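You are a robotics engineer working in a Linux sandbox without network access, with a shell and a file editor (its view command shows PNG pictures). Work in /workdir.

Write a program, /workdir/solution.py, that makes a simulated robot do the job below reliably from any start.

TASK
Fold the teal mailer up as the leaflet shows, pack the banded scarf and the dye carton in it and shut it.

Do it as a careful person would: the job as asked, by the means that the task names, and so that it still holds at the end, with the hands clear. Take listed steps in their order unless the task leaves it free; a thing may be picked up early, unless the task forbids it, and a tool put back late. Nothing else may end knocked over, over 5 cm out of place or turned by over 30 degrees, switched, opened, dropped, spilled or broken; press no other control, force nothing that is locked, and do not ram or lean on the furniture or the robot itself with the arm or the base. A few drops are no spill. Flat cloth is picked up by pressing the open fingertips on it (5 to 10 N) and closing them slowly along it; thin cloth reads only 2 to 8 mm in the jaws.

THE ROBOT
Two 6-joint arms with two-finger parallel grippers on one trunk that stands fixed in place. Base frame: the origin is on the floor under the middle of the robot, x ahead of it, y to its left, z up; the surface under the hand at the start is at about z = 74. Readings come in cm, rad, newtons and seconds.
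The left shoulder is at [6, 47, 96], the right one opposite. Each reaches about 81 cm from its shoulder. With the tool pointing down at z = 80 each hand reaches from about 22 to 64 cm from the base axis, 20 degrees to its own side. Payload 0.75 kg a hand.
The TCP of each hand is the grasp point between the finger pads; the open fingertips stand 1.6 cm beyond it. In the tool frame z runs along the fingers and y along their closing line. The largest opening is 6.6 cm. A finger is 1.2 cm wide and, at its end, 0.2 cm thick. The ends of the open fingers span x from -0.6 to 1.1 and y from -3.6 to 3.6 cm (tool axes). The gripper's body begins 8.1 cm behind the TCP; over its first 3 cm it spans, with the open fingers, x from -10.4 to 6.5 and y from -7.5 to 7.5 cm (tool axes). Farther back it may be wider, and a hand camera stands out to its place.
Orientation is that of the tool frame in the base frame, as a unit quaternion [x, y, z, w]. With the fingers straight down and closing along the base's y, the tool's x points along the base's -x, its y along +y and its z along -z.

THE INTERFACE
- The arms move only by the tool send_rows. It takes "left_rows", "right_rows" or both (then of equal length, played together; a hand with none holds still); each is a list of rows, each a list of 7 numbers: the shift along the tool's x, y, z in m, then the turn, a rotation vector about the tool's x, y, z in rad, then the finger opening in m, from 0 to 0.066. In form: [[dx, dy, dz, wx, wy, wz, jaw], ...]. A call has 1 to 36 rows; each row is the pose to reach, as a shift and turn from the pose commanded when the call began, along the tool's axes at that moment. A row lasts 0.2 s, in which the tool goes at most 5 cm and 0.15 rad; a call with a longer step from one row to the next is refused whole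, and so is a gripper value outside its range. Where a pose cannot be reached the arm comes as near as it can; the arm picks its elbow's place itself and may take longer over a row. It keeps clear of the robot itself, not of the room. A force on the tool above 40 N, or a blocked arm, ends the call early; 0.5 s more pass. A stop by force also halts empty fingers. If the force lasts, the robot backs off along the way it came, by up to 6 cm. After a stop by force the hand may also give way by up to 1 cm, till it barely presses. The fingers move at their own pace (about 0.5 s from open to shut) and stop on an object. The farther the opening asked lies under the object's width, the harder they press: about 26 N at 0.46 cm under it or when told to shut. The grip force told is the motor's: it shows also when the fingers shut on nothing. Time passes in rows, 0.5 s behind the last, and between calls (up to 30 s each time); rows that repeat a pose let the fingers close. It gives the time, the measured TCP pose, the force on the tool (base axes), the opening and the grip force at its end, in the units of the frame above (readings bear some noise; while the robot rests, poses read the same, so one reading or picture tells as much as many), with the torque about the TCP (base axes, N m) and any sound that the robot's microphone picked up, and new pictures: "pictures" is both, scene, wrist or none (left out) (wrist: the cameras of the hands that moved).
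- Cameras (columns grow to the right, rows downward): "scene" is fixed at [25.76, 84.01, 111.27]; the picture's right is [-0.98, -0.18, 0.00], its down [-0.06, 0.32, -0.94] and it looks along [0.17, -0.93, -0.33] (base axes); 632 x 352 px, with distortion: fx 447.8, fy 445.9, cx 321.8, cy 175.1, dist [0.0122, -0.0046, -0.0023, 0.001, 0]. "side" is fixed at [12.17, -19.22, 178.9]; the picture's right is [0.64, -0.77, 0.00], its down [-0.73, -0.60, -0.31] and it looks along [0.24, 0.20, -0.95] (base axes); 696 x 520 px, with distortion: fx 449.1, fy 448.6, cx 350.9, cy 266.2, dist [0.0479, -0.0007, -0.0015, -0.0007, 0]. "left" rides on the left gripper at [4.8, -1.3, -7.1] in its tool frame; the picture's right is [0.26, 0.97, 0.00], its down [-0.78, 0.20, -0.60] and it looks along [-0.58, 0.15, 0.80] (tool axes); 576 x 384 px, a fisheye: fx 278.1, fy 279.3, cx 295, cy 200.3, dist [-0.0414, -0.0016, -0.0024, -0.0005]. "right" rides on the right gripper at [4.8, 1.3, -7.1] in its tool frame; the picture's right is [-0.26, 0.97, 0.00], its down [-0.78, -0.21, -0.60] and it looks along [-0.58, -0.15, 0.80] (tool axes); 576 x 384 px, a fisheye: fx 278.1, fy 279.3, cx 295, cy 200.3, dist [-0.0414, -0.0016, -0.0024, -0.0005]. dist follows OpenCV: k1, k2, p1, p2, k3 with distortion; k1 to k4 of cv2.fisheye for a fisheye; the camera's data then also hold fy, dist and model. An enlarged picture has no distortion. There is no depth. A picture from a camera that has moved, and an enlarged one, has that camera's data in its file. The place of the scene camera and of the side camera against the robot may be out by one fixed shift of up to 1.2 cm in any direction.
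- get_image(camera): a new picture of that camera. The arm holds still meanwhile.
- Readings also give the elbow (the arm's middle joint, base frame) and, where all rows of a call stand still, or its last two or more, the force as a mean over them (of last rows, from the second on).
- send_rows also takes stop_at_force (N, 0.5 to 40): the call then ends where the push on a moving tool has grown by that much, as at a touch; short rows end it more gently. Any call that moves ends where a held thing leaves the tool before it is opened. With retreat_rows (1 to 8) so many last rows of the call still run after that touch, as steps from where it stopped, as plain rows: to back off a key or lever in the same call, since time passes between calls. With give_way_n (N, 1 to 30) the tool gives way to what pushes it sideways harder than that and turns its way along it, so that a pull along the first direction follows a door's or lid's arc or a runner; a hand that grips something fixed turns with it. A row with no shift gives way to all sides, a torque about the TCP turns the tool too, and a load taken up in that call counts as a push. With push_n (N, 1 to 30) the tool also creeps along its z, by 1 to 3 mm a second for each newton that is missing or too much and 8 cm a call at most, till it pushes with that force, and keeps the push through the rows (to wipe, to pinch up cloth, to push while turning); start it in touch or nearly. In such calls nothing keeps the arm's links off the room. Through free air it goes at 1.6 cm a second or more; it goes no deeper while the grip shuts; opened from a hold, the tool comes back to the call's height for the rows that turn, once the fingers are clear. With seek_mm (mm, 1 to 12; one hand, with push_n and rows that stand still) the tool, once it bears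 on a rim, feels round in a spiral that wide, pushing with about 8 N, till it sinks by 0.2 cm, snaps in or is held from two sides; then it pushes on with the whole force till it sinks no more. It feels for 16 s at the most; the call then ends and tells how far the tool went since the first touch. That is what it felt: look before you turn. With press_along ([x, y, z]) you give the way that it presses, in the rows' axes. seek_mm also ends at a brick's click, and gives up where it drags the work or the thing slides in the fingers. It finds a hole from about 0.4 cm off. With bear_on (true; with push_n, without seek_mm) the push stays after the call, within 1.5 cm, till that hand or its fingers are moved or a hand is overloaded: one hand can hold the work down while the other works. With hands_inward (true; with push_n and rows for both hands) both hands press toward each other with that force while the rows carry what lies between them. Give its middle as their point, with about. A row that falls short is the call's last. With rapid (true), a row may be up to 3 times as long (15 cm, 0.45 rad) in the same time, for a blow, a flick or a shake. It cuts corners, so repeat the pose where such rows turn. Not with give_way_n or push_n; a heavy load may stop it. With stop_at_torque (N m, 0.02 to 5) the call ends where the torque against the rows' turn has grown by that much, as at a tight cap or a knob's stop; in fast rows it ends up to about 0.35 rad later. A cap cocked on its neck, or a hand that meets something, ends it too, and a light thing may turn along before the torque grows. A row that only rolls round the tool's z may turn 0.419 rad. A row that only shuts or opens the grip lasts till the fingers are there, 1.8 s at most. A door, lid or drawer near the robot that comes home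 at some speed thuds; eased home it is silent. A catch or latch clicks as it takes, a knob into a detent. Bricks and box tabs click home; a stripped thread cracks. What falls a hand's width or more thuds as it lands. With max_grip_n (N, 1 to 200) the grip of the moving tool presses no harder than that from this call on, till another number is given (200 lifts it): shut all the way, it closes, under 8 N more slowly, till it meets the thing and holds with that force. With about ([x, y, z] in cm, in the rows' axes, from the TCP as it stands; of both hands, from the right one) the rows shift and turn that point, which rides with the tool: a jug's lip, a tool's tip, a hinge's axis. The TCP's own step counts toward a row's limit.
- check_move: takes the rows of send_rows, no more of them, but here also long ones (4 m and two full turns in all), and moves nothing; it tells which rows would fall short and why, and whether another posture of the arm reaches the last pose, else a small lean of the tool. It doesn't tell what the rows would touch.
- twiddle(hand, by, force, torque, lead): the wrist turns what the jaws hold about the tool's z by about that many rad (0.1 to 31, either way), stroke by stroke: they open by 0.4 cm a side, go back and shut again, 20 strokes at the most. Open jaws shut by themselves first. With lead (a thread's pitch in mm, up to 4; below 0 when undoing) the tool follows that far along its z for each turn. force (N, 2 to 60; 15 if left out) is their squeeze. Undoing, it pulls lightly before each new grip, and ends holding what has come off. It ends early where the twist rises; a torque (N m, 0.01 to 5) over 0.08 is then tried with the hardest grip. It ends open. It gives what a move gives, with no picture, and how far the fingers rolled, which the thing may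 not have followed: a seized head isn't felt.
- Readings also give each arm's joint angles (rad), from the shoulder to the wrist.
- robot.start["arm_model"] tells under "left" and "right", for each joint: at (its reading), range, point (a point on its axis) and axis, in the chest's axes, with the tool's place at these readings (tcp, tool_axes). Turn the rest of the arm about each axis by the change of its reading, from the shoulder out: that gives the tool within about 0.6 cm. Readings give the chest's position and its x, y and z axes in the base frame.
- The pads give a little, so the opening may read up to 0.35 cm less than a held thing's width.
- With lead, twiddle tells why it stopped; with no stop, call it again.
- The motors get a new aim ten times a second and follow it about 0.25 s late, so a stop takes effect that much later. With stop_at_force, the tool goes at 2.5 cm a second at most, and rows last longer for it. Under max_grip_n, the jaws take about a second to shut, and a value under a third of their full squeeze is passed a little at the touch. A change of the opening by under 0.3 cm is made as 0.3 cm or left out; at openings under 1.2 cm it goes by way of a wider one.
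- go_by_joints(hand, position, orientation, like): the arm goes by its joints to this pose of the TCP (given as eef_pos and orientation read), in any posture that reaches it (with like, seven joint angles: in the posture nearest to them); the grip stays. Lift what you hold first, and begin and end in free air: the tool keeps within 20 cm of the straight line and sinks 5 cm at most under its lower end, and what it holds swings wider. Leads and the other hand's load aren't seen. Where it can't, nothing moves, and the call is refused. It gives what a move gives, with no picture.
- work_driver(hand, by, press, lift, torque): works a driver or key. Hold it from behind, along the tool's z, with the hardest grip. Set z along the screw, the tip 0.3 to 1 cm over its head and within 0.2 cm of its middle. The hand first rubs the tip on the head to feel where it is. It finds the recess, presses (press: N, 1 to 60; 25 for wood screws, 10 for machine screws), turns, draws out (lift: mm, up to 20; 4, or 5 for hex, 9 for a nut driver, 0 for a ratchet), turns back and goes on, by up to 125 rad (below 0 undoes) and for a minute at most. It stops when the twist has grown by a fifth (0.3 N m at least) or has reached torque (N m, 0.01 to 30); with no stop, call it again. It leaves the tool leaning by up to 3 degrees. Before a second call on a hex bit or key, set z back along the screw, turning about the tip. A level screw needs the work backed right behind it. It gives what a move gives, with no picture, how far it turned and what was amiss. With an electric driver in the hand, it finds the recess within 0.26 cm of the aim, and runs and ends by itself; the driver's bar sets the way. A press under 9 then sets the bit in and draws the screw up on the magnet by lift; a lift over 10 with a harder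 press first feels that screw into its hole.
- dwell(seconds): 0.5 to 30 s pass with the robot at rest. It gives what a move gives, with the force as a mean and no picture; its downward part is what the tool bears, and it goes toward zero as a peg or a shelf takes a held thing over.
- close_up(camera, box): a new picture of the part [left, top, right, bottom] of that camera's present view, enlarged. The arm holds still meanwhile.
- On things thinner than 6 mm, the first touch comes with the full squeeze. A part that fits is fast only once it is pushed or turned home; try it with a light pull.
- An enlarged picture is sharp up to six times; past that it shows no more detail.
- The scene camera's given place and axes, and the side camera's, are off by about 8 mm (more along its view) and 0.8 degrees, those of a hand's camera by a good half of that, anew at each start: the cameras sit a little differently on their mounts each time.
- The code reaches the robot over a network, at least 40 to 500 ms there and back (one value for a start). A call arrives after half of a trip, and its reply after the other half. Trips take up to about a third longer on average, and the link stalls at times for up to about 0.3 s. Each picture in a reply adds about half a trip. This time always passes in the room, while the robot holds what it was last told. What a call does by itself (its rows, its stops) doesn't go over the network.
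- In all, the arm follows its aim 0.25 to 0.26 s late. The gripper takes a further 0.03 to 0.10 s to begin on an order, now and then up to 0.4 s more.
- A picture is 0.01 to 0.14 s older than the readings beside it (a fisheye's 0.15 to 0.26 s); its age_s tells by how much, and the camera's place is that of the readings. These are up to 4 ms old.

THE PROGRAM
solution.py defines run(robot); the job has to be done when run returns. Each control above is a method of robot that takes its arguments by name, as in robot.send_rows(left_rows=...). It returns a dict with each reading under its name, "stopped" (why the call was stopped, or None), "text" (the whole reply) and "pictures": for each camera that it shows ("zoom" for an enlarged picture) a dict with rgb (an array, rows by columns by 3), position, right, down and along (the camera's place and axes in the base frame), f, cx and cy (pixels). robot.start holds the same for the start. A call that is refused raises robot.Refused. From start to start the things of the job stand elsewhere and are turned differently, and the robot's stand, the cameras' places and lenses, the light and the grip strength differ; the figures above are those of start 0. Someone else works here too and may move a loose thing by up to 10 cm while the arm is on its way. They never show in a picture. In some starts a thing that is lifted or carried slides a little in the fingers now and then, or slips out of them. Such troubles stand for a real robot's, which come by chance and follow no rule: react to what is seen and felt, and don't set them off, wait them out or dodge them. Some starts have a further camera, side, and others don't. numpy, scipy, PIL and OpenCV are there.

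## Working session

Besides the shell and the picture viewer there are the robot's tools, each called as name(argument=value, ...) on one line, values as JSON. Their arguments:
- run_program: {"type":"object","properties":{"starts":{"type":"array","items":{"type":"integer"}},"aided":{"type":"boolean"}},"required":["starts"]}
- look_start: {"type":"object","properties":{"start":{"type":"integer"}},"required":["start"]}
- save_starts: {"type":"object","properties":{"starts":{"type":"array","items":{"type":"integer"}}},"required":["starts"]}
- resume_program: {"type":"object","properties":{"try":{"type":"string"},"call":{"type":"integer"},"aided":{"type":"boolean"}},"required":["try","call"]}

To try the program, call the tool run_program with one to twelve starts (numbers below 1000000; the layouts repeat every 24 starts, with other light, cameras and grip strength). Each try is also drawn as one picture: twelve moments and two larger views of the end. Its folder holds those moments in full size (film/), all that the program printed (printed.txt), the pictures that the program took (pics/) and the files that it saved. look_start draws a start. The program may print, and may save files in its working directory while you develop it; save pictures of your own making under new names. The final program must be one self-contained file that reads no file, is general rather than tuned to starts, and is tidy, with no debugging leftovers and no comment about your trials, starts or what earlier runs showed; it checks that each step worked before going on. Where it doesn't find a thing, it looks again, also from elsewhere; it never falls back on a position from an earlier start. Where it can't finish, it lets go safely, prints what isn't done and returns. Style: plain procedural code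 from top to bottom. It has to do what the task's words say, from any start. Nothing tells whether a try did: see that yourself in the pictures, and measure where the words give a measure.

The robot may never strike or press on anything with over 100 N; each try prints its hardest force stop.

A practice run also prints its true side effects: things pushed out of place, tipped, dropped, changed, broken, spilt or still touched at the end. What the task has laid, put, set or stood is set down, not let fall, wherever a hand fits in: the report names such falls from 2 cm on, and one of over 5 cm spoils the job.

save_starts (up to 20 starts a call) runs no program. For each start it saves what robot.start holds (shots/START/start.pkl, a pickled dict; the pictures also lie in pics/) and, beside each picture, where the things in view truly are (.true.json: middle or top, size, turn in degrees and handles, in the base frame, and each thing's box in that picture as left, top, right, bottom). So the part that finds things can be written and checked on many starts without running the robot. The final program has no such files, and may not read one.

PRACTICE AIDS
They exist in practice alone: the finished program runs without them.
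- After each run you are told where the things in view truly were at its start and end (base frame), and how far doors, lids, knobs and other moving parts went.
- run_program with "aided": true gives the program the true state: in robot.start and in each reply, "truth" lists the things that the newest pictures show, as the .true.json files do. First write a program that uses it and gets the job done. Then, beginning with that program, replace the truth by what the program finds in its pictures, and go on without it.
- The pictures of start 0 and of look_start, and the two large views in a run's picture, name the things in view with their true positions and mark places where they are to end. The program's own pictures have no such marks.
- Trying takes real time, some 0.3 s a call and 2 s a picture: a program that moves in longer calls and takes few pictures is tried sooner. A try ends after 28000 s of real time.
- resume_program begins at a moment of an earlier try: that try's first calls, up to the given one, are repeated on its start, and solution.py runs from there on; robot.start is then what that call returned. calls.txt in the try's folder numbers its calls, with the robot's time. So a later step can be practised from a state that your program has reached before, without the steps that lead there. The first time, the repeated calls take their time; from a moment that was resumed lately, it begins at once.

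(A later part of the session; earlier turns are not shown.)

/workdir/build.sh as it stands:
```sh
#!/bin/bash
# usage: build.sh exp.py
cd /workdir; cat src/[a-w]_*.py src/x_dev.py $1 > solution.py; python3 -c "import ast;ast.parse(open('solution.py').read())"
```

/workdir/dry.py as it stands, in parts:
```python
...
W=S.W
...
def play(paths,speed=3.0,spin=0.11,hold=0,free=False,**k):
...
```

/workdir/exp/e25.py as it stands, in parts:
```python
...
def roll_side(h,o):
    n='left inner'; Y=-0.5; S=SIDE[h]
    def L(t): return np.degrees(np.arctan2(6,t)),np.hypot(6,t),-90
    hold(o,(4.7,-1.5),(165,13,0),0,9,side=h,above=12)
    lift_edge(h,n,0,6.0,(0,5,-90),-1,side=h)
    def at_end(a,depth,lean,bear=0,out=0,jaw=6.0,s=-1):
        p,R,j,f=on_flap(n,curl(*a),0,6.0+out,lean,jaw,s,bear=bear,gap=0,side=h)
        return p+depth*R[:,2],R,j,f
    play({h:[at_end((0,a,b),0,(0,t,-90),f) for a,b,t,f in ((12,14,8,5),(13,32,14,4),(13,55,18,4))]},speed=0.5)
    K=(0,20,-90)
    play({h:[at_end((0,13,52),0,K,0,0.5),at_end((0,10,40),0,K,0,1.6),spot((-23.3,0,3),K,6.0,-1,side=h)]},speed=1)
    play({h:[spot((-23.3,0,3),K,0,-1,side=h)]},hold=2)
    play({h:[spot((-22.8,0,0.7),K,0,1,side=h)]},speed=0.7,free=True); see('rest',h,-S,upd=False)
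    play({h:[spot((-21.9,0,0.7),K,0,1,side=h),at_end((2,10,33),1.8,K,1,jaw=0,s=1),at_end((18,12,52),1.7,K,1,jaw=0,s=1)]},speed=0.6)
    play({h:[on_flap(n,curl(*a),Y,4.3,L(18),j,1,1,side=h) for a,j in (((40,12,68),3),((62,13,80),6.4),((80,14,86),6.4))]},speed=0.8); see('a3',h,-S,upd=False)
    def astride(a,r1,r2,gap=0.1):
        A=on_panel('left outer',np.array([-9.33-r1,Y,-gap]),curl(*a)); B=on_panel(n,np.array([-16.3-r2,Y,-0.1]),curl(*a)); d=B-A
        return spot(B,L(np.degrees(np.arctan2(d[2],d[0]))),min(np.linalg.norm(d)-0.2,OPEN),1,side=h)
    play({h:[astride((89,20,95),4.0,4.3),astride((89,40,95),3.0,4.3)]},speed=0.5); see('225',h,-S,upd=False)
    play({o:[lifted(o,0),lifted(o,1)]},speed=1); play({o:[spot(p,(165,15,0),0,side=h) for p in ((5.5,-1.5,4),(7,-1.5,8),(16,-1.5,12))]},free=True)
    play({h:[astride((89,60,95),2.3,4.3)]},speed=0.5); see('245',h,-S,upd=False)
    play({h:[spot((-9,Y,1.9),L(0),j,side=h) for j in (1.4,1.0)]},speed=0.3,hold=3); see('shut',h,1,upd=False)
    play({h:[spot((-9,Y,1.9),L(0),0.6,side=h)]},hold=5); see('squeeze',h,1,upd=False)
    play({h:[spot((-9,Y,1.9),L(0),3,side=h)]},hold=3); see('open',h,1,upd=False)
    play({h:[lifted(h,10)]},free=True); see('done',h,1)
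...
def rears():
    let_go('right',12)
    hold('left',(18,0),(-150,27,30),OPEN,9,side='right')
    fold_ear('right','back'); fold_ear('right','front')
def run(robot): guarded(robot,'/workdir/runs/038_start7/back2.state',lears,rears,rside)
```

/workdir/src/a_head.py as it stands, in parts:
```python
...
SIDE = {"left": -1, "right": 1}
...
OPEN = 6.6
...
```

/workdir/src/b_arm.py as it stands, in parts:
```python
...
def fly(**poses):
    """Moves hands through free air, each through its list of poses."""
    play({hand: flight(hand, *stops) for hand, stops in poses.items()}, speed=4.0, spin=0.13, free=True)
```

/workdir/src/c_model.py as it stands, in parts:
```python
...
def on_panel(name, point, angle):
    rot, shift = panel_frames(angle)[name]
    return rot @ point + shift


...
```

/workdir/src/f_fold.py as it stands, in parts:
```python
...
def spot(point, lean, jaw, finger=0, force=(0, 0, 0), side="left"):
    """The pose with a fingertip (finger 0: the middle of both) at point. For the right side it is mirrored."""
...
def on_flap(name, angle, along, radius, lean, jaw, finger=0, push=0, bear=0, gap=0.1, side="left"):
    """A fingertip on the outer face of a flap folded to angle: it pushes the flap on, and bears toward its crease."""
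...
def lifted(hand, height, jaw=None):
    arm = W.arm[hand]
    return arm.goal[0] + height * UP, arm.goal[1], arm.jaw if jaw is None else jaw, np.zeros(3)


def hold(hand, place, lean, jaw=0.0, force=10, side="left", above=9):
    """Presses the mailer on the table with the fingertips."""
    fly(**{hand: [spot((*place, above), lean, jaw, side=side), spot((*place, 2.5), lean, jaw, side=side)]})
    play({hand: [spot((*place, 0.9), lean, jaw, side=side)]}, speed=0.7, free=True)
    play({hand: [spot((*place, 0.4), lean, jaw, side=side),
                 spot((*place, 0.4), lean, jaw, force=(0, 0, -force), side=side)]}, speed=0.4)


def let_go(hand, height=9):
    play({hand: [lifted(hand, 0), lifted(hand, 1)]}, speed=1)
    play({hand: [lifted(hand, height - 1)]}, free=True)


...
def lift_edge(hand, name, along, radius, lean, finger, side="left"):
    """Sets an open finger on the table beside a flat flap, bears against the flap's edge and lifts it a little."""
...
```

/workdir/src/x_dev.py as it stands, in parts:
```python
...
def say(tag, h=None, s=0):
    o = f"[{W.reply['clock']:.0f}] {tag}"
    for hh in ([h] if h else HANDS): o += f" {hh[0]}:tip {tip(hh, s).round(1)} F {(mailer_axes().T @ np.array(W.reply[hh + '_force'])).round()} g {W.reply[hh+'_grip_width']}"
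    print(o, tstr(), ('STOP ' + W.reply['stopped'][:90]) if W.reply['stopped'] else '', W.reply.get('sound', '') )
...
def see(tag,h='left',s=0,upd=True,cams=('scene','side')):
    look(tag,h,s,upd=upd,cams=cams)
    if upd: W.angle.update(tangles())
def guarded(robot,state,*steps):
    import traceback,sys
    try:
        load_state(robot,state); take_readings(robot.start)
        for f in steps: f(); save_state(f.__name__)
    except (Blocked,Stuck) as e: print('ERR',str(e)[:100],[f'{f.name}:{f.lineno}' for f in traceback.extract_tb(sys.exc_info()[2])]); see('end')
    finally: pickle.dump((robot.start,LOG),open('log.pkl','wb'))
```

View /workdir/pics/t.png

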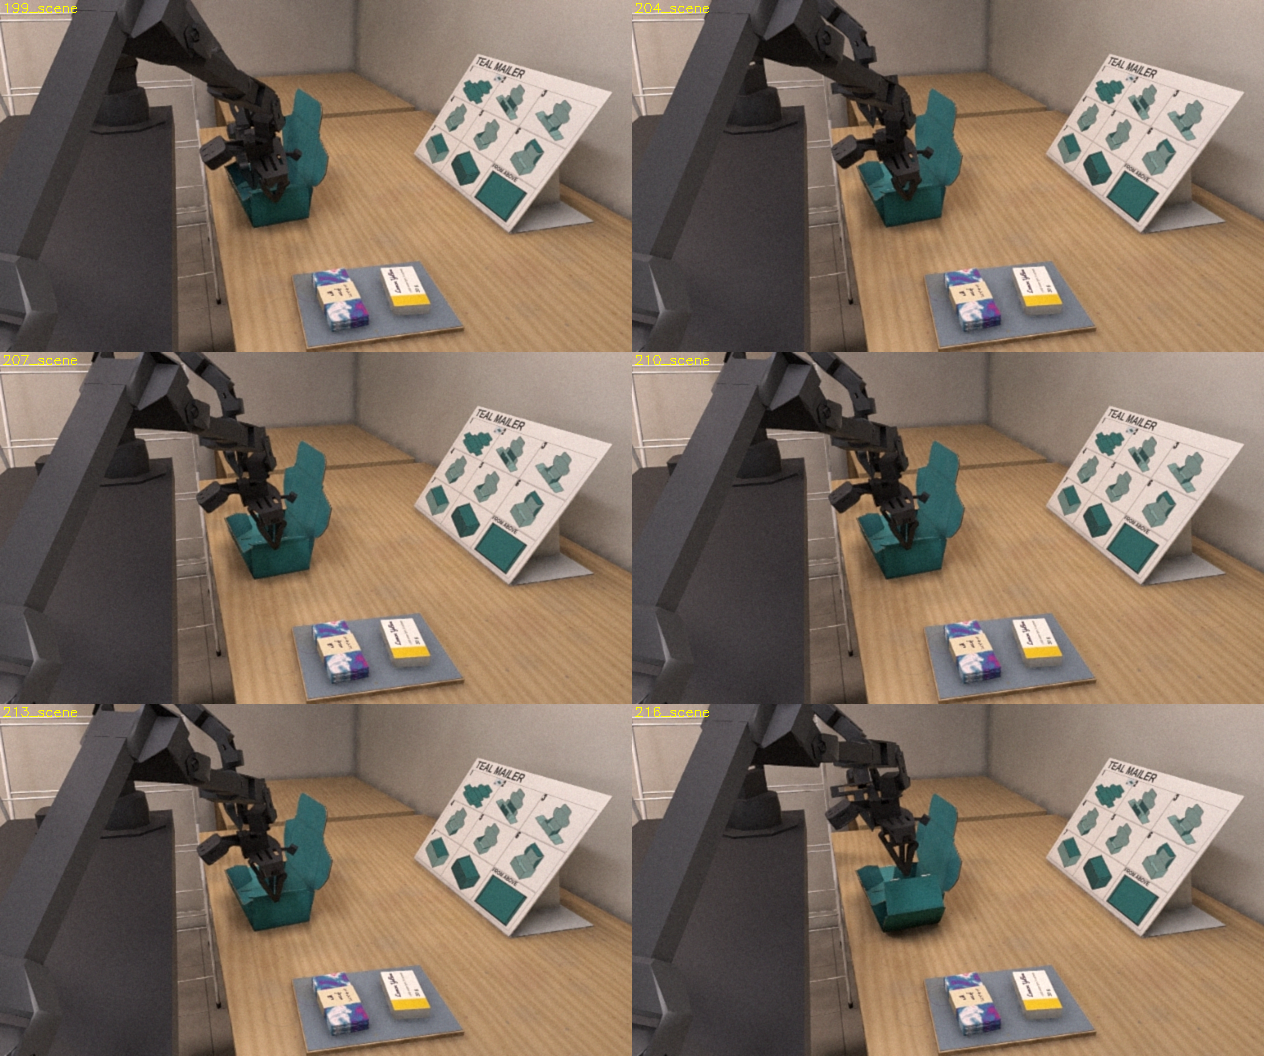

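```bash
cd /workdir; python3 - <<'E'
s=open('exp/e25.py').read()
s=s[:s.index('def run(robot)')]
s+='''def erect(h='right'):
    a0=W.angle['back']; L=(-15,70,30)
    fly(**{h:[spot((-20,6,8),(0,50,60),OPEN,1,side=h),on_flap('back',a0-10,-19,5.0,L,OPEN,1,side=h)]})
    play({h:[on_flap('back',a0-10,-7.3,5.0,L,OPEN,1,side=h)]},speed=2,free=True)
    play({h:[on_flap('back',a,-7.3,5.0,l,OPEN,1,side=h) for a,l in ((75,(-20,72,15)),(91,(-25,72,0)))]},speed=0.7,hold=3); see('b',h,-SIDE[h],upd=False)
    play({h:[on_flap('back',72,x,5.0,(-20,72,15),OPEN,1,side=h) for x in (-7.3,-19)]},speed=1.5); W.angle['back']=85
    L=(18,45,110)
    fly(**{h:[spot((-20,0,8),(0,45,90),0,side=h),spot((-13,-9.5,6),L,0,side=h),spot((-6.5,-9,4),L,0,side=h)]})
    play({h:[on_flap('front',91,-6.5,4.0,L,0,gap=0.5,side=h)]},speed=0.7,hold=3); see('f',h,upd=False)
    play({h:[spot((-6.5,-8,4),L,0,side=h),spot((-14,-8,8),L,0,side=h)]},speed=1.5); see('erect',h)
def run(robot): guarded(robot,'/workdir/runs/045_start7/rears.state',erect,rside)
'''
open('exp/e26.py','w').write(s)
E
./build.sh exp/e26.py; python3 dry.py; cat chk.py
```

```text
guarded:644 erect:697 :: r cam/bench 1.8, r q5 12.8
guarded:644 erect:698 :: r q5 12.9, r cam/bench 2.4
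guarded:644 erect:699 :: r q5 13.0
guarded:644 rside:674 roll_side:651 hold:482 :: l f+/lfe -0.0
bite 3
guarded:644 rside:674 roll_side:659 :: r q6 -166.8
guarded:644 rside:674 roll_side:660 :: r q6 -169.0
guarded:644 rside:674 roll_side:661 :: r q6 -168.2
time 78
"""offline clearance + IK checker"""
import numpy as np, cv2, pickle, types, glob
from scipy.spatial import cKDTree
def load(extra=''):
    S=types.ModuleType('S'); exec(''.join(open(f).read() for f in sorted(glob.glob('/workdir/src/*.py')))+extra,S.__dict__); return S
def loft(secs,step=0.45):
    P=[]
    for (z0,*a),(z1,*b) in zip(secs,secs[1:]):
        for t in np.linspace(0,1,int(abs(z1-z0)/step)+2):
            x0,x1,y0,y1=np.array(a)*(1-t)+np.array(b)*t; z=z0+(z1-z0)*t
            xs=np.linspace(x0,x1,int((x1-x0)/step)+2); ys=np.linspace(y0,y1,int((y1-y0)/step)+2)
            P+=[(x,y,z) for i,x in enumerate(xs) for j,y in enumerate(ys) if t in(0,1) or i in(0,len(xs)-1) or j in(0,len(ys)-1)]
    return np.array(P)
FING=loft([(1.6,-0.11,0.87,0,0.21),(-2.3,-1.5,1.66,0.38,1.87),(-3.6,-2.0,2.9,0.5,2.3),(-4.9,-2.5,2.9,0.6,2.4),(-5.4,-1.9,2.0,0.65,2.3),(-8.1,-1.9,2.0,0.9,2.2)],0.35)
BODY={'rail':loft([(-8.1,-2.4,3.2,-7.3,7.3),(-10,-2.4,3.2,-7.3,7.3)],0.6),'motor':loft([(-10,-2.8,2.5,-2.2,2.2),(-21,-2.8,2.5,-2.5,2.5)],0.8),
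 'housing':loft([(-9.0,-10.2,-7,-2.6,2.6),(-11,-10.4,-4.5,-2.6,2.6),(-13.5,-7,-2.8,-2.6,2.6)],0.7),'cam':loft([(-6.4,4.6,6.5,-2.3,2.3),(-8.6,3.2,6.5,-2.3,2.3)],0.6)}
def parts(p,R,jaw,f=None):
    d={k:v@R.T+p for k,v in BODY.items()}
    for s in (1,-1): d['f+' if s>0 else 'f-']=((FING+[0,jaw/2,0])*[1,s,1])@R.T+p
    return d
_SDF={}
def sdf(S,name):
    if name not in _SDF:
        m=np.zeros((1000,1000),'u1'); cv2.fillPoly(m,[np.round((np.array(S.PANELS[name][3])+50)*10).astype('i4')],1)
        _SDF[name]=(cv2.distanceTransform(1-m,cv2.DIST_L2,0)-cv2.distanceTransform(m,cv2.DIST_L2,0))/10
    return _SDF[name]
def panel_dist(S,pts,name,fr):
    R,t=fr[name]; q=(pts-t)@R; ij=np.clip(np.round((q[:,:2]+50)*10).astype(int),0,999); d=sdf(S,name)[ij[:,1],ij[:,0]]; h=np.abs(q[:,2]-0.15)-0.15
    return np.where((d<0)&(h<0),np.maximum(d,h),np.hypot(np.maximum(d,0),np.maximum(h,0))).min()
def report(S,pose,angle,other=None,lim=0.8,flim=0.25):
    P=parts(*pose); fr=S.panel_frames(angle); out=[]
    for k,v in P.items():
        m=S.in_mailer(v); L=flim if k[0]=='f' else lim
        if m[:,2].min()<L and k[0]!='f': out.append(f'{k}/table {m[:,2].min():.1f}')
        b=np.hypot(np.maximum(v[:,0]-18,0),np.maximum(v[:,2]-83,0)).min()
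        if b<2.5: out.append(f'{k}/bench {b:.1f}')
        for n in S.PANELS:
            d=panel_dist(S,m,n,fr)
            if d<L: out.append(f'{k}/{S.short(n)} {d:.1f}')
    if other is not None:
        d=cKDTree(np.vstack(list(parts(*other).values()))).query(np.vstack(list(P.values()))[::3])[0].min()
        if d<4: out.append(f'HAND {d:.1f}')
    return ', '.join(out)
def draw(S,poses,angle,views=((0,89),(200,25),(-90,0),(180,0)),sc=7,size=(330,260),centre=(0,3,5)):
    fr=S.panel_frames(angle); ims=[]
    for az,el in views:
        az,el=np.radians([az if el<89 else -90,el]); e=np.array([np.cos(az)*np.cos(el),np.sin(az)*np.cos(el),np.sin(el)]); r=S.unit(np.cross([0,0,1],e)); u=np.cross(e,r)
        pr=lambda X:np.round(np.c_[size[0]/2+sc*(X-centre)@r,size[1]/2-sc*(X-centre)@u]).astype('i4')
        im=np.full((size[1],size[0],3),255,'u1')
        for pose in poses:
            for k,v in parts(*pose).items(): cv2.polylines(im,[cv2.convexHull(pr(S.in_mailer(v)))],True,(0,0,200) if k[0]=='f' else (90,90,90))
        for n,(R,t) in fr.items():
            o=np.array(S.PANELS[n][3]); cv2.polylines(im,[pr(np.c_[o,np.full(len(o),0.15)]@R.T+t)],True,(150,130,0))
        ims.append(im)
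    return np.hstack(ims)
def setup(S,start=7,pose=(34,17,-90)):
    st=pickle.load(open(f'/workdir/shots/{start}/start.pkl','rb'))
    for h in S.HANDS: S.W.arm[h]=S.make_arm(st,h); S.W.arm[h].q=S.inverse(S.W.arm[h],np.array([36,-S.SIDE[h]*22,96.]),np.diag([-1.,1,-1]),S.W.arm[h].q)[0]; S.W.arm[h].goal=S.tool_pose(h)
    S.W.pose=np.array([pose[0],pose[1],np.radians(pose[2])])
def walk(S,h,items,other=None,quiet=False):
    arm=S.W.arm[h]
    for tag,pose,angle in items:
        m5=9;dq=0;em=0
        for p,R,j,_ in S.densify(arm,[pose],2,0.1):
            q,e=S.inverse(arm,p,R,arm.q); dq=max(dq,abs(q-arm.q).max()); m5=min(m5,abs(q[4])); arm.q=q; em=max(em,e)
        arm.goal=pose[:2]; arm.jaw=pose[2]
        print(f'{h[0]} {tag:8s}',np.degrees(q).round().astype(int),f'q5>{np.degrees(m5):.0f} dq {np.degrees(dq):.0f}',f'MISS {em:.1f}' if em>0.05 else '',report(S,pose,angle,other))
```

```bash
cd /workdir; sed -i 's/hold(o,(4.7,-1.5),(165,13,0),0,9/hold(o,(4.6,-1.0),(165,11,0),0,9/; s/((5.5,-1.5,4),(7,-1.5,8),(16,-1.5,12))/((4.8,-1.5,4),(6,-1.5,8),(16,-1.5,12))/' exp/e26.py; ./build.sh exp/e26.py; python3 dry.py
```

```text
guarded:644 erect:697 :: r cam/bench 1.8, r q5 12.8
guarded:644 erect:698 :: r q5 12.9, r cam/bench 2.4
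guarded:644 erect:699 :: r q5 13.0
guarded:644 rside:674 roll_side:651 hold:481 :: l rail/tuck 0.8, l rail/lid 0.7, l rail/lw 0.7
guarded:644 rside:674 roll_side:651 hold:482 :: l rail/lid 0.5, l rail/lw 0.5
bite 3
guarded:644 rside:674 roll_side:659 :: r q6 -166.8
guarded:644 rside:674 roll_side:660 :: r q6 -169.0
guarded:644 rside:674 roll_side:661 :: r q6 -168.2
time 78
```

resume_program(try="045_start7", call=141, aided=true)

```text
start 7: the program ran to its end; ended at 335 s after 55 calls; force stops 0; side effects: order box right side is still touched; order box right inner is still touched; order box front is still touched; picture: runs/046_start7/film.png
truly, at the start (base frame, cm): teal mailer middle [35.8, 9.8, 74.1], turned -86.0 degrees; banded scarf middle [40.0, -25.9, 75.8], turned 88.0 degrees; teal mailer inside top [36.2, 9.9, 74.3], turned -86.0 degrees; dye carton middle [49.9, -26.9, 75.8], turned 79.0 degrees; teal mailer left outer wall middle [34.9, 22.3, 74.1], turned to -0.0 degrees (shut 90.0, open 0.0); teal mailer left back ear middle [43.6, 21.9, 74.1], turned to 0.0 degrees (shut 90.0, open 0.0); teal mailer back wall middle [44.6, 10.5, 74.1], turned to -0.0 degrees (shut 90.0, open 0.0); teal mailer left wall top middle [34.6, 25.8, 74.1], turned to 0.0 degrees (shut 90.0, open 0.0); teal mailer left front ear middle [26.3, 20.6, 74.1], turned to -0.0 degrees (shut 90.0, open 0.0); teal mailer front wall middle [27.1, 9.2, 74.1], turned to 0.0 degrees (shut 90.0, open 0.0); teal mailer left inner wall middle [34.4, 29.2, 74.1], turned to 0.0 degrees (shut 90.0, open 0.0); teal mailer left lid wing middle [52.5, 21.6, 74.1], turned to 0.0 degrees (shut 90.0, open 0.0); teal mailer lid middle [53.2, 11.1, 74.1], turned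 to -0.0 degrees (shut 90.0, open 0.0); goods board middle [45.0, -26.4, 74.4], turned 84.0 degrees; teal mailer right back ear middle [45.3, -1.0, 74.1], turned to 0.0 degrees (shut 90.0, open 0.0); teal mailer right outer wall middle [36.7, -2.6, 74.1], turned to -0.0 degrees (shut 90.0, open 0.0)
truly, at the end (base frame, cm): teal mailer middle [34.2, 7.8, 80.7], turned -81.0 degrees; banded scarf middle [40.0, -25.9, 75.8], turned 88.0 degrees; teal mailer inside top [34.6, 7.9, 80.6], turned -81.0 degrees; dye carton middle [49.9, -26.9, 75.8], turned 79.0 degrees; teal mailer right front ear middle [34.1, -0.2, 87.0], turned to 89.2 degrees (shut 90.0, open 0.0); teal mailer right inner wall middle [37.3, 1.5, 85.6], turned to 110.4 degrees (shut 90.0, open 0.0); teal mailer right outer wall middle [37.1, -0.5, 85.1], turned to 88.6 degrees (shut 90.0, open 0.0); teal mailer right wall top middle [38.8, 0.4, 88.0], turned to 40.9 degrees (shut 90.0, open 0.0); teal mailer right back ear middle [40.2, 0.0, 83.4], turned to 89.2 degrees (shut 90.0, open 0.0); teal mailer front wall middle [30.5, 8.4, 86.4], turned to 82.4 degrees (shut 90.0, open 0.0); teal mailer left front ear middle [31.4, 17.4, 83.5], turned to 86.7 degrees (shut 90.0, open 0.0); teal mailer left wall top middle [31.9, 23.4, 77.7], turned to 0.4 degrees (shut 90.0, open 0.0); teal mailer left inner wall middle [31.5, 26.7, 77.2], turned to 0.8 degrees (shut 90.0, open 0.0); teal mailer left outer wall middle [32.4, 20.0, 78.3], turned to 1.7 degrees (shut 90.0, open 0.0); teal mailer back wall middle [40.9, 8.7, 80.2], turned to 82.4 degrees (shut 90.0, open 0.0); teal mailer right lid wing middle [47.7, 0.6, 88.8], turned to -0.0 degrees (shut 90.0, open 0.0)
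truly, parts that move: teal mailer left outer wall turns from 90 (shut) to 0 (open) degrees: -0 at the start, -0 to 1.7 on the way, 1.7 at the end; teal mailer left back ear turns from 90 (shut) to 0 (open) degrees: 0 at the start, -2 to 160.5 on the way, 89.3 at the end; teal mailer back wall turns from 90 (shut) to 0 (open) degrees: -0 at the start, -0 to 91.8 on the way, 82.4 at the end; teal mailer left wall top turns from 90 (shut) to 0 (open) degrees: 0 at the start, -1 to 1.1 on the way, 0.4 at the end; teal mailer left front ear turns from 90 (shut) to 0 (open) degrees: -0 at the start, -1.3 to 165.4 on the way, 86.7 at the end; teal mailer front wall turns from 90 (shut) to 0 (open) degrees: 0 at the start, 0 to 92.4 on the way, 82.4 at the end; teal mailer left inner wall turns from 90 (shut) to 0 (open) degrees: 0 at the start, 0 to 1.1 on the way, 0.8 at the end; teal mailer left lid wing turns from 90 (shut) to 0 (open) degrees: 0 at the start, -0.8 to 0 on the way, -0.7 at the end
  TEXT taken
[259] b gf 0.4 r:tip [7.4 6.  5.1] F [ 3. -4.  4.] g 6.6 back=92 front=74 lbe=90 lfe=93 rbe=91 rfe=96 | M [0.1 0.1] yaw -0  
[268] f gf 25.9 r:tip [ 6.3 -6.5  4.2] F [ 7. -8.  5.] g 0.0 back=82 front=92 lbe=90 lfe=93 rbe=91 rfe=96 | M [0.1 0.1] yaw -0  
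[271] erect gf 25.7 r:tip [13.5 -7.8  8.3] F [-9.  5. -7.] g 0.0 back=82 front=84 lbe=90 lfe=93 rbe=91 rfe=96 | M [0.1 0.1] yaw -0  
STATE erect clock 271.3
bite 5.4
[306] rest gf 22.7 r:tip [22.9 -0.1  0.6] F [ 6. -9.  5.] g 0.0 back=82 front=84 lbe=90 lfe=87 ri=24 | M [0.  0.1] yaw -0  
[313] a3 gf 0.1 r:tip [ 6.4 -0.4  7.1] F [12. -8.  2.] g 6.35 back=82 front=84 lbe=90 lfe=87 rbe=91 rfe=96 ri=94 ro=75 rt=13 | M [-0.1  0.1] yaw 1  
[316] 225 gf 3.3 r:tip [ 5.8 -0.4  4.5] F [12. -9.  4.] g 3.75 back=82 front=84 lbe=90 lfe=87 rbe=89 rfe=90 ri=123 ro=87 rt=9 | M [-0.1  0.1] yaw 1  
[322] 245 gf 1.4 r:tip [ 6.4 -0.6  3.7] F [12. -9.  5.] g 2.73 back=83 front=83 lbe=89 lfe=87 rbe=90 rfe=90 ri=136 ro=90 rt=13 | M [-0.2  0. ] yaw 1  
  TEXT stopped in row 7 (right hand): the held thing left the tool; the commanded pose is now the measured one
  TEXT stopped in row 2 (right hand): the held thing left the tool; the commanded pose is now the measured one
  TEXT stopped in row 1 (right hand): the held thing left the tool; the commanded pose is now the measured one
[327] shut gf 1.3 r:tip [ 9.4 -0.6  2.7] F [-5.  4.  1.] g 1.33 back=83 front=84 lbe=89 lfe=87 rbe=90 rfe=90 ri=122 ro=90 rt=55 | M [-0.3  0. ] yaw 1 STOP stopped in row 1 (right hand): the held thing left the tool; the commanded pose is now the 
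[330] squeeze gf 17.6 r:tip [ 9.1 -0.5  2.6] F [ 5. -2. 11.] g 0.84 back=83 front=84 lbe=89 lfe=87 rbe=90 rfe=90 ri=120 ro=90 rt=60 | M [-0.3  0. ] yaw 1  
[332] open gf 0.3 r:tip [10.4 -0.6  1.9] F [ 6. -6.  4.] g 3.04 back=83 front=84 lfe=87 rbe=89 rfe=89 ri=113 ro=89 rt=44 | M [ 0.8 -0.1] yaw 2  
[334] done gf 0.7 r:tip [10.7 -0.9 11.2] F [ 2. -1. -7.] g 2.98 back=82 front=82 lfe=87 lo=2 lid=-31 rbe=89 rfe=89 ri=110 ro=89 rt=41 | M [ 1.8 -2.2] yaw 5 tilt 33  
STATE rside clock 334.5
```

```bash
cd /workdir; grep -n "271\.[0-9]" runs/046_start7/calls.txt; cat > exp/e27.py <<'E'
def curl(a1,a2,a3): return {'left outer':a1,'left top':a2,'left inner':a3}
def L(t): return np.degrees(np.arctan2(6,t)),np.hypot(6,t),-90
Y=-0.5
def roll_side(h,o):
    n='left inner'; S=SIDE[h]
    hold(o,(4.6,-1.5),(165,11,0),0,9,side=h,above=12)
    lift_edge(h,n,0,6.0,(0,5,-90),-1,side=h)
    def at_end(a,depth,lean,bear=0,out=0,jaw=6.0,s=-1):
        p,R,j,f=on_flap(n,curl(*a),0,6.0+out,lean,jaw,s,bear=bear,gap=0,side=h)
        return p+depth*R[:,2],R,j,f
    play({h:[at_end((0,a,b),0,(0,t,-90),f) for a,b,t,f in ((12,14,8,5),(13,32,14,4),(13,55,18,4))]},speed=0.5)
    K=(0,20,-90)
    play({h:[at_end((0,13,52),0,K,0,0.5),at_end((0,10,40),0,K,0,1.6),spot((-23.3,0,3),K,6.0,-1,side=h)]},speed=1)
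    play({h:[spot((-23.3,0,3),K,0,-1,side=h)]},hold=2)
    play({h:[spot((-22.8,0,0.7),K,0,1,side=h)]},speed=0.7,free=True)
    play({h:[spot((-21.9,0,0.7),K,0,1,side=h),at_end((2,10,33),1.8,K,1,jaw=0,s=1),at_end((18,12,52),1.7,K,1,jaw=0,s=1)]},speed=0.6)
    play({h:[on_flap(n,curl(*a),Y,4.3,L(18),j,1,1,side=h) for a,j in (((40,12,68),3),((62,13,80),6.4),((80,14,86),6.4))]},speed=0.8)
    def astride(a,r1,r2,gap=0.1):
        A=on_panel('left outer',np.array([-9.33-r1,Y,-gap]),curl(*a)); B=on_panel(n,np.array([-16.3-r2,Y,-0.1]),curl(*a)); d=B-A
        return spot(B,L(np.degrees(np.arctan2(d[2],d[0]))),min(np.linalg.norm(d)-0.2,OPEN),1,side=h)
    play({h:[astride((88,13,102),4.0,4.3,0.5),astride((89,13,125),3.0,4.3,0.4)]},speed=0.5); see('225',h,-S,upd=False)
    play({o:[lifted(o,0),lifted(o,1)]},speed=1); play({o:[spot(p,(165,15,0),0,side=h) for p in ((4.8,-1.5,4),(6,-1.5,8),(16,-1.5,12))]},free=True)
    play({h:[astride((89,20,138),2.8,4.3)]},speed=0.5); see('245',h,-S,upd=False)
def latch(h='right'):
    play({h:[spot((-9,Y,2.8),L(0),j,side=h) for j in (1.6,0.8)]},speed=0.3,hold=3,max_grip_n=15); say('shut',h,1); see('shut',h,1,upd=False)
    play({h:[spot((-9,Y,2.8),L(0),0,side=h)]},hold=5); say('sq',h,1); see('squeeze',h,1,upd=False)
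    for z in (2.3,1.8,1.3):
        play({h:[spot((-9,Y,z),L(0),0,force=(0,0,-5),side=h)]},speed=0.3,hold=3); say('down',h,1); see('down',h,1,upd=False)
    play({h:[spot((-9,Y,2.3),L(0),3,side=h)]},hold=3,max_grip_n=200); see('open',h,1,upd=False)
    play({h:[spot((-7.3,Y,3),L(0),6,side=h)]},speed=1,hold=3)
    play({h:[lifted(h,10)]},free=True); see('done',h,1)
def rside():
    let_go('left',12); fly(right=[spot((-22,0,12),(0,5,-90),6.0,-1,side='right')]); roll_side('right','left')
def run(robot): guarded(robot,'/workdir/runs/046_start7/erect.state',rside,latch)
E
./build.sh exp/e27.py; python3 dry.py
```

```text
152:152 271.3 s send_rows
153:153 271.5 s get_image
154:154 271.8 s get_image
bite 3
guarded:644 rside:679 roll_side:660 :: r q6 -167.0
guarded:644 rside:679 roll_side:661 :: r q6 -169.2
guarded:644 rside:679 roll_side:662 :: r q6 -168.4
time 65
```

resume_program(try="046_start7", call=154, aided=true)

```text
start 7: the program ran to its end; ended at 344 s after 46 calls; force stops 0; side effects: order box right side is still touched; order box right inner is still touched; picture: runs/047_start7/film.png
truly, at the start (base frame, cm): teal mailer middle [35.8, 9.8, 74.1], turned -86.0 degrees; banded scarf middle [40.0, -25.9, 75.8], turned 88.0 degrees; teal mailer inside top [36.2, 9.9, 74.3], turned -86.0 degrees; dye carton middle [49.9, -26.9, 75.8], turned 79.0 degrees; teal mailer left outer wall middle [34.9, 22.3, 74.1], turned to -0.0 degrees (shut 90.0, open 0.0); teal mailer left back ear middle [43.6, 21.9, 74.1], turned to 0.0 degrees (shut 90.0, open 0.0); teal mailer back wall middle [44.6, 10.5, 74.1], turned to -0.0 degrees (shut 90.0, open 0.0); teal mailer left wall top middle [34.6, 25.8, 74.1], turned to 0.0 degrees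 (shut 90.0, open 0.0); teal mailer left front ear middle [26.3, 20.6, 74.1], turned to -0.0 degrees (shut 90.0, open 0.0); teal mailer front wall middle [27.1, 9.2, 74.1], turned to 0.0 degrees (shut 90.0, open 0.0); teal mailer left inner wall middle [34.4, 29.2, 74.1], turned to 0.0 degrees (shut 90.0, open 0.0); teal mailer left lid wing middle [52.5, 21.6, 74.1], turned to 0.0 degrees (shut 90.0, open 0.0); teal mailer lid middle [53.2, 11.1, 74.1], turned to -0.0 degrees (shut 90.0, open 0.0); goods board middle [45.0, -26.4, 74.4], turned 84.0 degrees; teal mailer right back ear middle [45.3, -1.0, 74.1], turned to 0.0 degrees (shut 90.0, open 0.0); teal mailer right outer wall middle [36.7, -2.6, 74.1], turned to -0.0 degrees (shut 90.0, open 0.0)
truly, at the end (base frame, cm): teal mailer middle [36.1, 10.3, 80.7], turned -84.0 degrees; banded scarf middle [40.0, -25.9, 75.8], turned 88.0 degrees; dye carton middle [49.9, -26.9, 75.8], turned 79.0 degrees; teal mailer right front ear middle [33.7, 2.4, 86.8], turned to 88.2 degrees (shut 90.0, open 0.0); teal mailer right inner wall middle [37.4, 2.6, 90.2], turned to 78.5 degrees (shut 90.0, open 0.0); teal mailer right outer wall middle [37.3, 0.4, 86.6], turned to 52.1 degrees (shut 90.0, open 0.0); teal mailer right wall top middle [37.6, -0.6, 89.9], turned to 31.5 degrees (shut 90.0, open 0.0); teal mailer right back ear middle [40.8, 2.9, 86.5], turned to 85.2 degrees (shut 90.0, open 0.0); teal mailer left front ear middle [31.8, 19.7, 81.2], turned to 85.6 degrees (shut 90.0, open 0.0); teal mailer left lid wing middle [42.8, 24.5, 88.1], turned to -0.7 degrees (shut 90.0, open 0.0); teal mailer front wall middle [30.3, 10.7, 84.0], turned to 83.5 degrees (shut 90.0, open 0.0); teal mailer left back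 ear middle [39.0, 20.2, 80.9], turned to 89.2 degrees (shut 90.0, open 0.0); teal mailer right lid wing middle [44.9, 4.6, 94.6], turned to -0.0 degrees (shut 90.0, open 0.0); teal mailer left outer wall middle [34.9, 22.1, 76.9], turned to 2.4 degrees (shut 90.0, open 0.0); teal mailer left wall top middle [34.6, 25.5, 76.0], turned to 0.9 degrees (shut 90.0, open 0.0); teal mailer back wall middle [42.3, 11.8, 83.3], turned to 81.3 degrees (shut 90.0, open 0.0)
truly, parts that move: teal mailer left outer wall turns from 90 (shut) to 0 (open) degrees: -0 at the start, -0 to 2.4 on the way, 2.4 at the end; teal mailer left back ear turns from 90 (shut) to 0 (open) degrees: 0 at the start, 0 to 89.7 on the way, 89.2 at the end; teal mailer back wall turns from 90 (shut) to 0 (open) degrees: -0 at the start, -0 to 91.8 on the way, 81.3 at the end; teal mailer left wall top turns from 90 (shut) to 0 (open) degrees: 0 at the start, -1 to 0.9 on the way, 0.9 at the end; teal mailer left front ear turns from 90 (shut) to 0 (open) degrees: -0 at the start, -0 to 92.7 on the way, 85.6 at the end; teal mailer front wall turns from 90 (shut) to 0 (open) degrees: 0 at the start, 0 to 92.4 on the way, 83.5 at the end; teal mailer left inner wall turns from 90 (shut) to 0 (open) degrees: 0 at the start, 0 to 1.1 on the way, 0.8 at the end; teal mailer left lid wing turns from 90 (shut) to 0 (open) degrees: 0 at the start, -0.7 to 0 on the way, -0.7 at the end
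  TEXT taken
bite 5.4
[315] 225 gf 16.0 r:tip [ 5.5 -0.5  5.8] F [ 12. -10.  13.] g 3.81 back=88 front=83 lbe=90 lfe=88 rbe=124 rfe=96 ri=111 ro=91 rt=2 | M [-0.1  0. ] yaw 1  
[320] 245 gf 29.5 r:tip [ 5.5 -0.4  5.6] F [ 12. -10.  15.] g 3.47 back=89 front=83 lfe=86 rbe=119 rfe=98 ri=118 ro=91 | M [-0.2  0.1] yaw 1  
STATE rside clock 320.3
[326] shut r:tip [ 9.5 -0.6  3.4] F [ 4. -3.  7.] g 1.86 back=85 front=84 lfe=86 rbe=90 rfe=90 ri=132 ro=90 rt=29 | M [ 0.1 -0. ] yaw 1  
[326] shut gf 11.9 r:tip [ 9.5 -0.6  3.4] F [ 4. -3.  7.] g 1.86 back=85 front=84 lfe=86 rbe=90 rfe=90 ri=130 ro=90 rt=32 | M [ 0.1 -0. ] yaw 1  
[330] sq r:tip [ 9.3 -0.5  3.3] F [ 6. -4.  6.] g 1.12 back=85 front=84 lfe=86 rbe=90 rfe=90 ri=125 ro=90 rt=49 | M [-0.1  0. ] yaw 1  
[330] squeeze gf 13.5 r:tip [ 9.3 -0.5  3.3] F [ 6. -4.  6.] g 1.12 back=85 front=84 lfe=86 rbe=90 rfe=90 ri=124 ro=90 rt=51 | M [-0.1  0. ] yaw 1  
[332] down r:tip [ 9.2 -0.4  2.8] F [ 2. -0. 18.] g 0.84 back=85 front=84 lfe=86 rbe=90 rfe=90 ri=120 ro=90 rt=60 | M [-0.3  0.1] yaw 1  
[332] down gf 13.9 r:tip [ 9.2 -0.4  2.8] F [ 2. -0. 18.] g 0.84 back=85 front=84 lfe=86 rbe=90 rfe=90 ri=119 ro=90 rt=60 | M [-0.3  0.1] yaw 1  
[335] down r:tip [ 9.2 -0.4  2.3] F [11. -8. 18.] g 0.84 back=85 front=84 lfe=86 rbe=90 rfe=90 ri=119 ro=90 rt=61 | M [-0.3  0.1] yaw 1  
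[335] down gf 14.5 r:tip [ 9.2 -0.4  2.3] F [11. -8. 18.] g 0.84 back=85 front=84 lfe=86 rbe=90 rfe=90 ri=119 ro=90 rt=61 | M [-0.3  0.1] yaw 1  
[337] down r:tip [ 9.2 -0.4  2. ] F [-4.  4. 18.] g 0.87 back=85 front=84 lfe=86 rbe=90 rfe=90 ri=119 ro=90 rt=61 | M [-0.3  0.1] yaw 1  
[337] down gf 14.6 r:tip [ 9.2 -0.4  2. ] F [-4.  4. 18.] g 0.87 back=85 front=84 lfe=86 rbe=90 rfe=90 ri=119 ro=90 rt=61 | M [-0.3  0.1] yaw 1  
[339] open gf 0.9 r:tip [10.7 -0.9  2. ] F [-0.  1. -7.] g 2.91 back=84 front=84 lfe=86 lid=-11 rbe=89 rfe=89 ri=113 ro=89 rt=46 | M [ 1.2 -0.2] yaw -0 tilt 11  
[343] done gf 0.9 r:tip [10.5 -0.7 12.4] F [ 1. -1. -6.] g 5.98 back=78 front=84 lbe=89 lfe=86 lo=2 rbe=85 rfe=88 ri=78 ro=52 rt=32 | M [-0.5 -0.2] yaw 2 tilt 18  
STATE latch clock 343.0
```

```bash
cd /workdir; cat > exp/e28.py <<'E'
def curl(a1,a2,a3): return {'left outer':a1,'left top':a2,'left inner':a3}
def L(t): return np.degrees(np.arctan2(6,t)),np.hypot(6,t),-90
Y=-0.5
def ready(h='right',o='left'):
    let_go('left',12); fly(right=[spot((-22,0,12),(0,5,-90),6.0,-1,side='right')])
    hold(o,(4.6,-1.5),(165,11,0),0,9,side=h,above=12)
    K=(0,8,-90)
    fly(**{h:[spot((-22.9,0,z),K,OPEN,-1,side=h) for z in (8,2.5)]})
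    play({h:[spot((-22.9,0,0.6),K,OPEN,-1,side=h)]},speed=0.7,free=True)
    play({h:[spot((-22.9,0,0),K,OPEN,-1,(0,0,-1),side=h)]},speed=0.15); see('down',h,1,upd=False)
def soft(h='right'):
    def end(a,t,jaw):
        p,R,j,f=on_flap('left inner',curl(*a),0,6.0,(0,t,-90),jaw,-1,gap=0,side=h)
        return p,R,0,f
    play({h:[(*W.arm[h].goal,0,W.arm[h].force)]},hold=10,max_grip_n=1.5); see('shut',h,1,upd=False)
    j=W.reply[h+'_grip_width']
    for a,t in (((3,3,3),8),((5,6,6),9),((3,12,11),10),((0,22,12),11),((0,32,12),13)):
        play({h:[end(a,t,j)]},speed=0.3); see(str(a),h,1,upd=False)
def run(robot): guarded(robot,'/workdir/runs/046_start7/erect.state',ready,soft)
E
./build.sh exp/e28.py; python3 dry.py
```

```text
time 33
```

resume_program(try="046_start7", call=154, aided=true)

```text
start 7: the program ran to its end; ended at 311 s after 29 calls; force stops 0; side effects: order box is still touched; order box left front ear is still touched; picture: runs/048_start7/film.png
truly, at the start (base frame, cm): teal mailer middle [35.8, 9.8, 74.1], turned -86.0 degrees; banded scarf middle [40.0, -25.9, 75.8], turned 88.0 degrees; teal mailer inside top [36.2, 9.9, 74.3], turned -86.0 degrees; dye carton middle [49.9, -26.9, 75.8], turned 79.0 degrees; teal mailer left outer wall middle [34.9, 22.3, 74.1], turned to -0.0 degrees (shut 90.0, open 0.0); teal mailer left back ear middle [43.6, 21.9, 74.1], turned to 0.0 degrees (shut 90.0, open 0.0); teal mailer back wall middle [44.6, 10.5, 74.1], turned to -0.0 degrees (shut 90.0, open 0.0); teal mailer left wall top middle [34.6, 25.8, 74.1], turned to 0.0 degrees (shut 90.0, open 0.0); teal mailer left front ear middle [26.3, 20.6, 74.1], turned to -0.0 degrees (shut 90.0, open 0.0); teal mailer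 front wall middle [27.1, 9.2, 74.1], turned to 0.0 degrees (shut 90.0, open 0.0); teal mailer left inner wall middle [34.4, 29.2, 74.1], turned to 0.0 degrees (shut 90.0, open 0.0); teal mailer left lid wing middle [52.5, 21.6, 74.1], turned to 0.0 degrees (shut 90.0, open 0.0); teal mailer lid middle [53.2, 11.1, 74.1], turned to -0.0 degrees (shut 90.0, open 0.0); goods board middle [45.0, -26.4, 74.4], turned 84.0 degrees; teal mailer right back ear middle [45.3, -1.0, 74.1], turned to 0.0 degrees (shut 90.0, open 0.0); teal mailer right outer wall middle [36.7, -2.6, 74.1], turned to -0.0 degrees (shut 90.0, open 0.0)
truly, at the end (base frame, cm): teal mailer middle [36.3, 9.8, 74.1], turned -86.0 degrees; banded scarf middle [40.0, -25.9, 75.8], turned 88.0 degrees; teal mailer inside top [36.7, 9.9, 74.3], turned -86.0 degrees; dye carton middle [49.9, -26.9, 75.8], turned 79.0 degrees; teal mailer left front ear middle [32.1, 18.6, 77.4], turned to 87.3 degrees (shut 90.0, open 0.0); teal mailer right inner wall middle [37.8, -9.5, 74.2], turned to 0.5 degrees (shut 90.0, open 0.0); teal mailer left back ear middle [39.2, 19.1, 77.5], turned to 89.6 degrees (shut 90.0, open 0.0); teal mailer front wall middle [30.3, 9.4, 77.2], turned to 83.4 degrees (shut 90.0, open 0.0); teal mailer right wall top middle [37.5, -6.1, 74.2], turned to -0.6 degrees (shut 90.0, open 0.0); teal mailer left outer wall middle [35.4, 22.3, 74.2], turned to 0.1 degrees (shut 90.0, open 0.0); teal mailer right outer wall middle [37.2, -2.6, 74.2], turned to 0.1 degrees (shut 90.0, open 0.0); teal mailer back wall middle [42.4, 10.3, 77.3], turned to 82.1 degrees (shut 90.0, open 0.0); teal mailer right front ear middle [33.5, 0.8, 77.4], turned to 95.8 degrees (shut 90.0, open 0.0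); teal mailer right back ear middle [40.5, 1.2, 77.5], turned to 91.4 degrees (shut 90.0, open 0.0); teal mailer left wall top middle [35.1, 25.8, 74.2], turned to -0.9 degrees (shut 90.0, open 0.0); teal mailer right lid wing middle [44.3, -0.1, 85.9], turned to -0.0 degrees (shut 90.0, open 0.0)
truly, parts that move: teal mailer left outer wall turns from 90 (shut) to 0 (open) degrees: -0 at the start, -0 to 0.1 on the way, 0.1 at the end; teal mailer left back ear turns from 90 (shut) to 0 (open) degrees: 0 at the start, 0 to 89.6 on the way, 89.6 at the end; teal mailer back wall turns from 90 (shut) to 0 (open) degrees: -0 at the start, -0 to 82.4 on the way, 82.1 at the end; teal mailer left wall top turns from 90 (shut) to 0 (open) degrees: 0 at the start, -1 to 0 on the way, -0.9 at the end; teal mailer left front ear turns from 90 (shut) to 0 (open) degrees: -0 at the start, -0 to 92.7 on the way, 87.3 at the end; teal mailer front wall turns from 90 (shut) to 0 (open) degrees: 0 at the start, 0 to 83.5 on the way, 83.4 at the end; teal mailer left inner wall turns from 90 (shut) to 0 (open) degrees: 0 at the start, 0 to 1.1 on the way, 0.9 at the end; teal mailer left lid wing turns from 90 (shut) to 0 (open) degrees: 0 at the start, -0.7 to 0 on the way, -0.7 at the end
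  TEXT taken
[292] down gf 0.4 r:tip [22.8  0.1  0.1] F [-1.  1. 11.] g 6.6 back=82 front=84 lbe=90 lfe=88 rbe=91 rfe=96 | M [0. 0.] yaw -0  
STATE ready clock 291.9
[300] shut gf 0.6 r:tip [22.6  0.1  0. ] F [ 1.  0. 13.] g 5.55 back=82 front=83 lbe=90 lfe=87 rbe=91 rfe=96 | M [0. 0.] yaw -0  
[302] (3, 3, 3) gf 0.0 r:tip [21.4 -0.1  1.3] F [ 1. -0. -7.] g 3.56 back=82 front=83 lbe=90 lfe=87 rbe=91 rfe=96 | M [0. 0.] yaw -0  
[304] (5, 6, 6) gf 0.1 r:tip [19.4 -0.1  2.7] F [-6.  7. -7.] g 0.0 back=82 front=83 lbe=90 lfe=87 rbe=91 rfe=96 | M [0. 0.] yaw -0  
[306] (3, 12, 11) gf 0.1 r:tip [19.2 -0.3  3.3] F [-6.  6. -8.] g 0.0 back=82 front=83 lbe=90 lfe=87 rbe=91 rfe=96 | M [0. 0.] yaw -0  
[308] (0, 22, 12) gf 0.1 r:tip [18.8 -0.3  3.9] F [-2.  2. -7.] g 0.0 back=82 front=83 lbe=90 lfe=87 rbe=91 rfe=96 | M [0. 0.] yaw -0  
[310] (0, 32, 12) gf 0.1 r:tip [17.9 -0.   5.2] F [-3.  4. -6.] g 0.0 back=82 front=83 lbe=90 lfe=87 rbe=91 rfe=96 | M [0. 0.] yaw -0  
STATE soft clock 310.2
```

```bash
cd /workdir; grep -n " 29[12]\.[0-9]" runs/048_start7/calls.txt; cat > exp/e29.py <<'E'
def curl(a1,a2,a3): return {'left outer':a1,'left top':a2,'left inner':a3}
def soft(h='right'):
    K=(0,8,-90); J=4.6
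    play({h:[spot((-22.9,0,0.8),K,OPEN,-1,side=h),spot((-23,0,0.8),K,J,-1,side=h)]},speed=0.3)
    play({h:[spot((-23,0,0.6),K,J,-1,side=h)]},speed=0.7,free=True)
    play({h:[spot((x,0,0),K,J,-1,f,side=h) for x,f in ((-23,(0,0,-1)),(-22.3,(0,0,-1)),(-22.3,(6,0,-1)))]},speed=0.15)
    play({h:[spot((-22.3,0,z),K,J,-1,(6,0,0),side=h) for z in (0,0.7)]},speed=0.3); see('bite',h,1,upd=False)
    def end(a,t,jaw):
        p,R,j,f=on_flap('left inner',curl(*a),0,6.0,(0,t,-90),jaw,-1,gap=0,side=h)
        return p,R,0,f
    play({h:[(*W.arm[h].goal,0,W.arm[h].force*0.3)]},hold=5,max_grip_n=1.5); see('shut',h,1,upd=False)
    j=J
    for a,t in (((5,6,6),9),((3,12,11),10),((0,22,12),11),((0,32,12),13)):
        play({h:[end(a,t,j)]},speed=0.3); see(str(a),h,1,upd=False)
def run(robot): guarded(robot,'/workdir/runs/048_start7/ready.state',soft)
E
./build.sh exp/e29.py; python3 dry.py
```

```text
163:163 291.9 s send_rows
164:164 292.0 s get_image
165:165 292.3 s get_image
time 18
```

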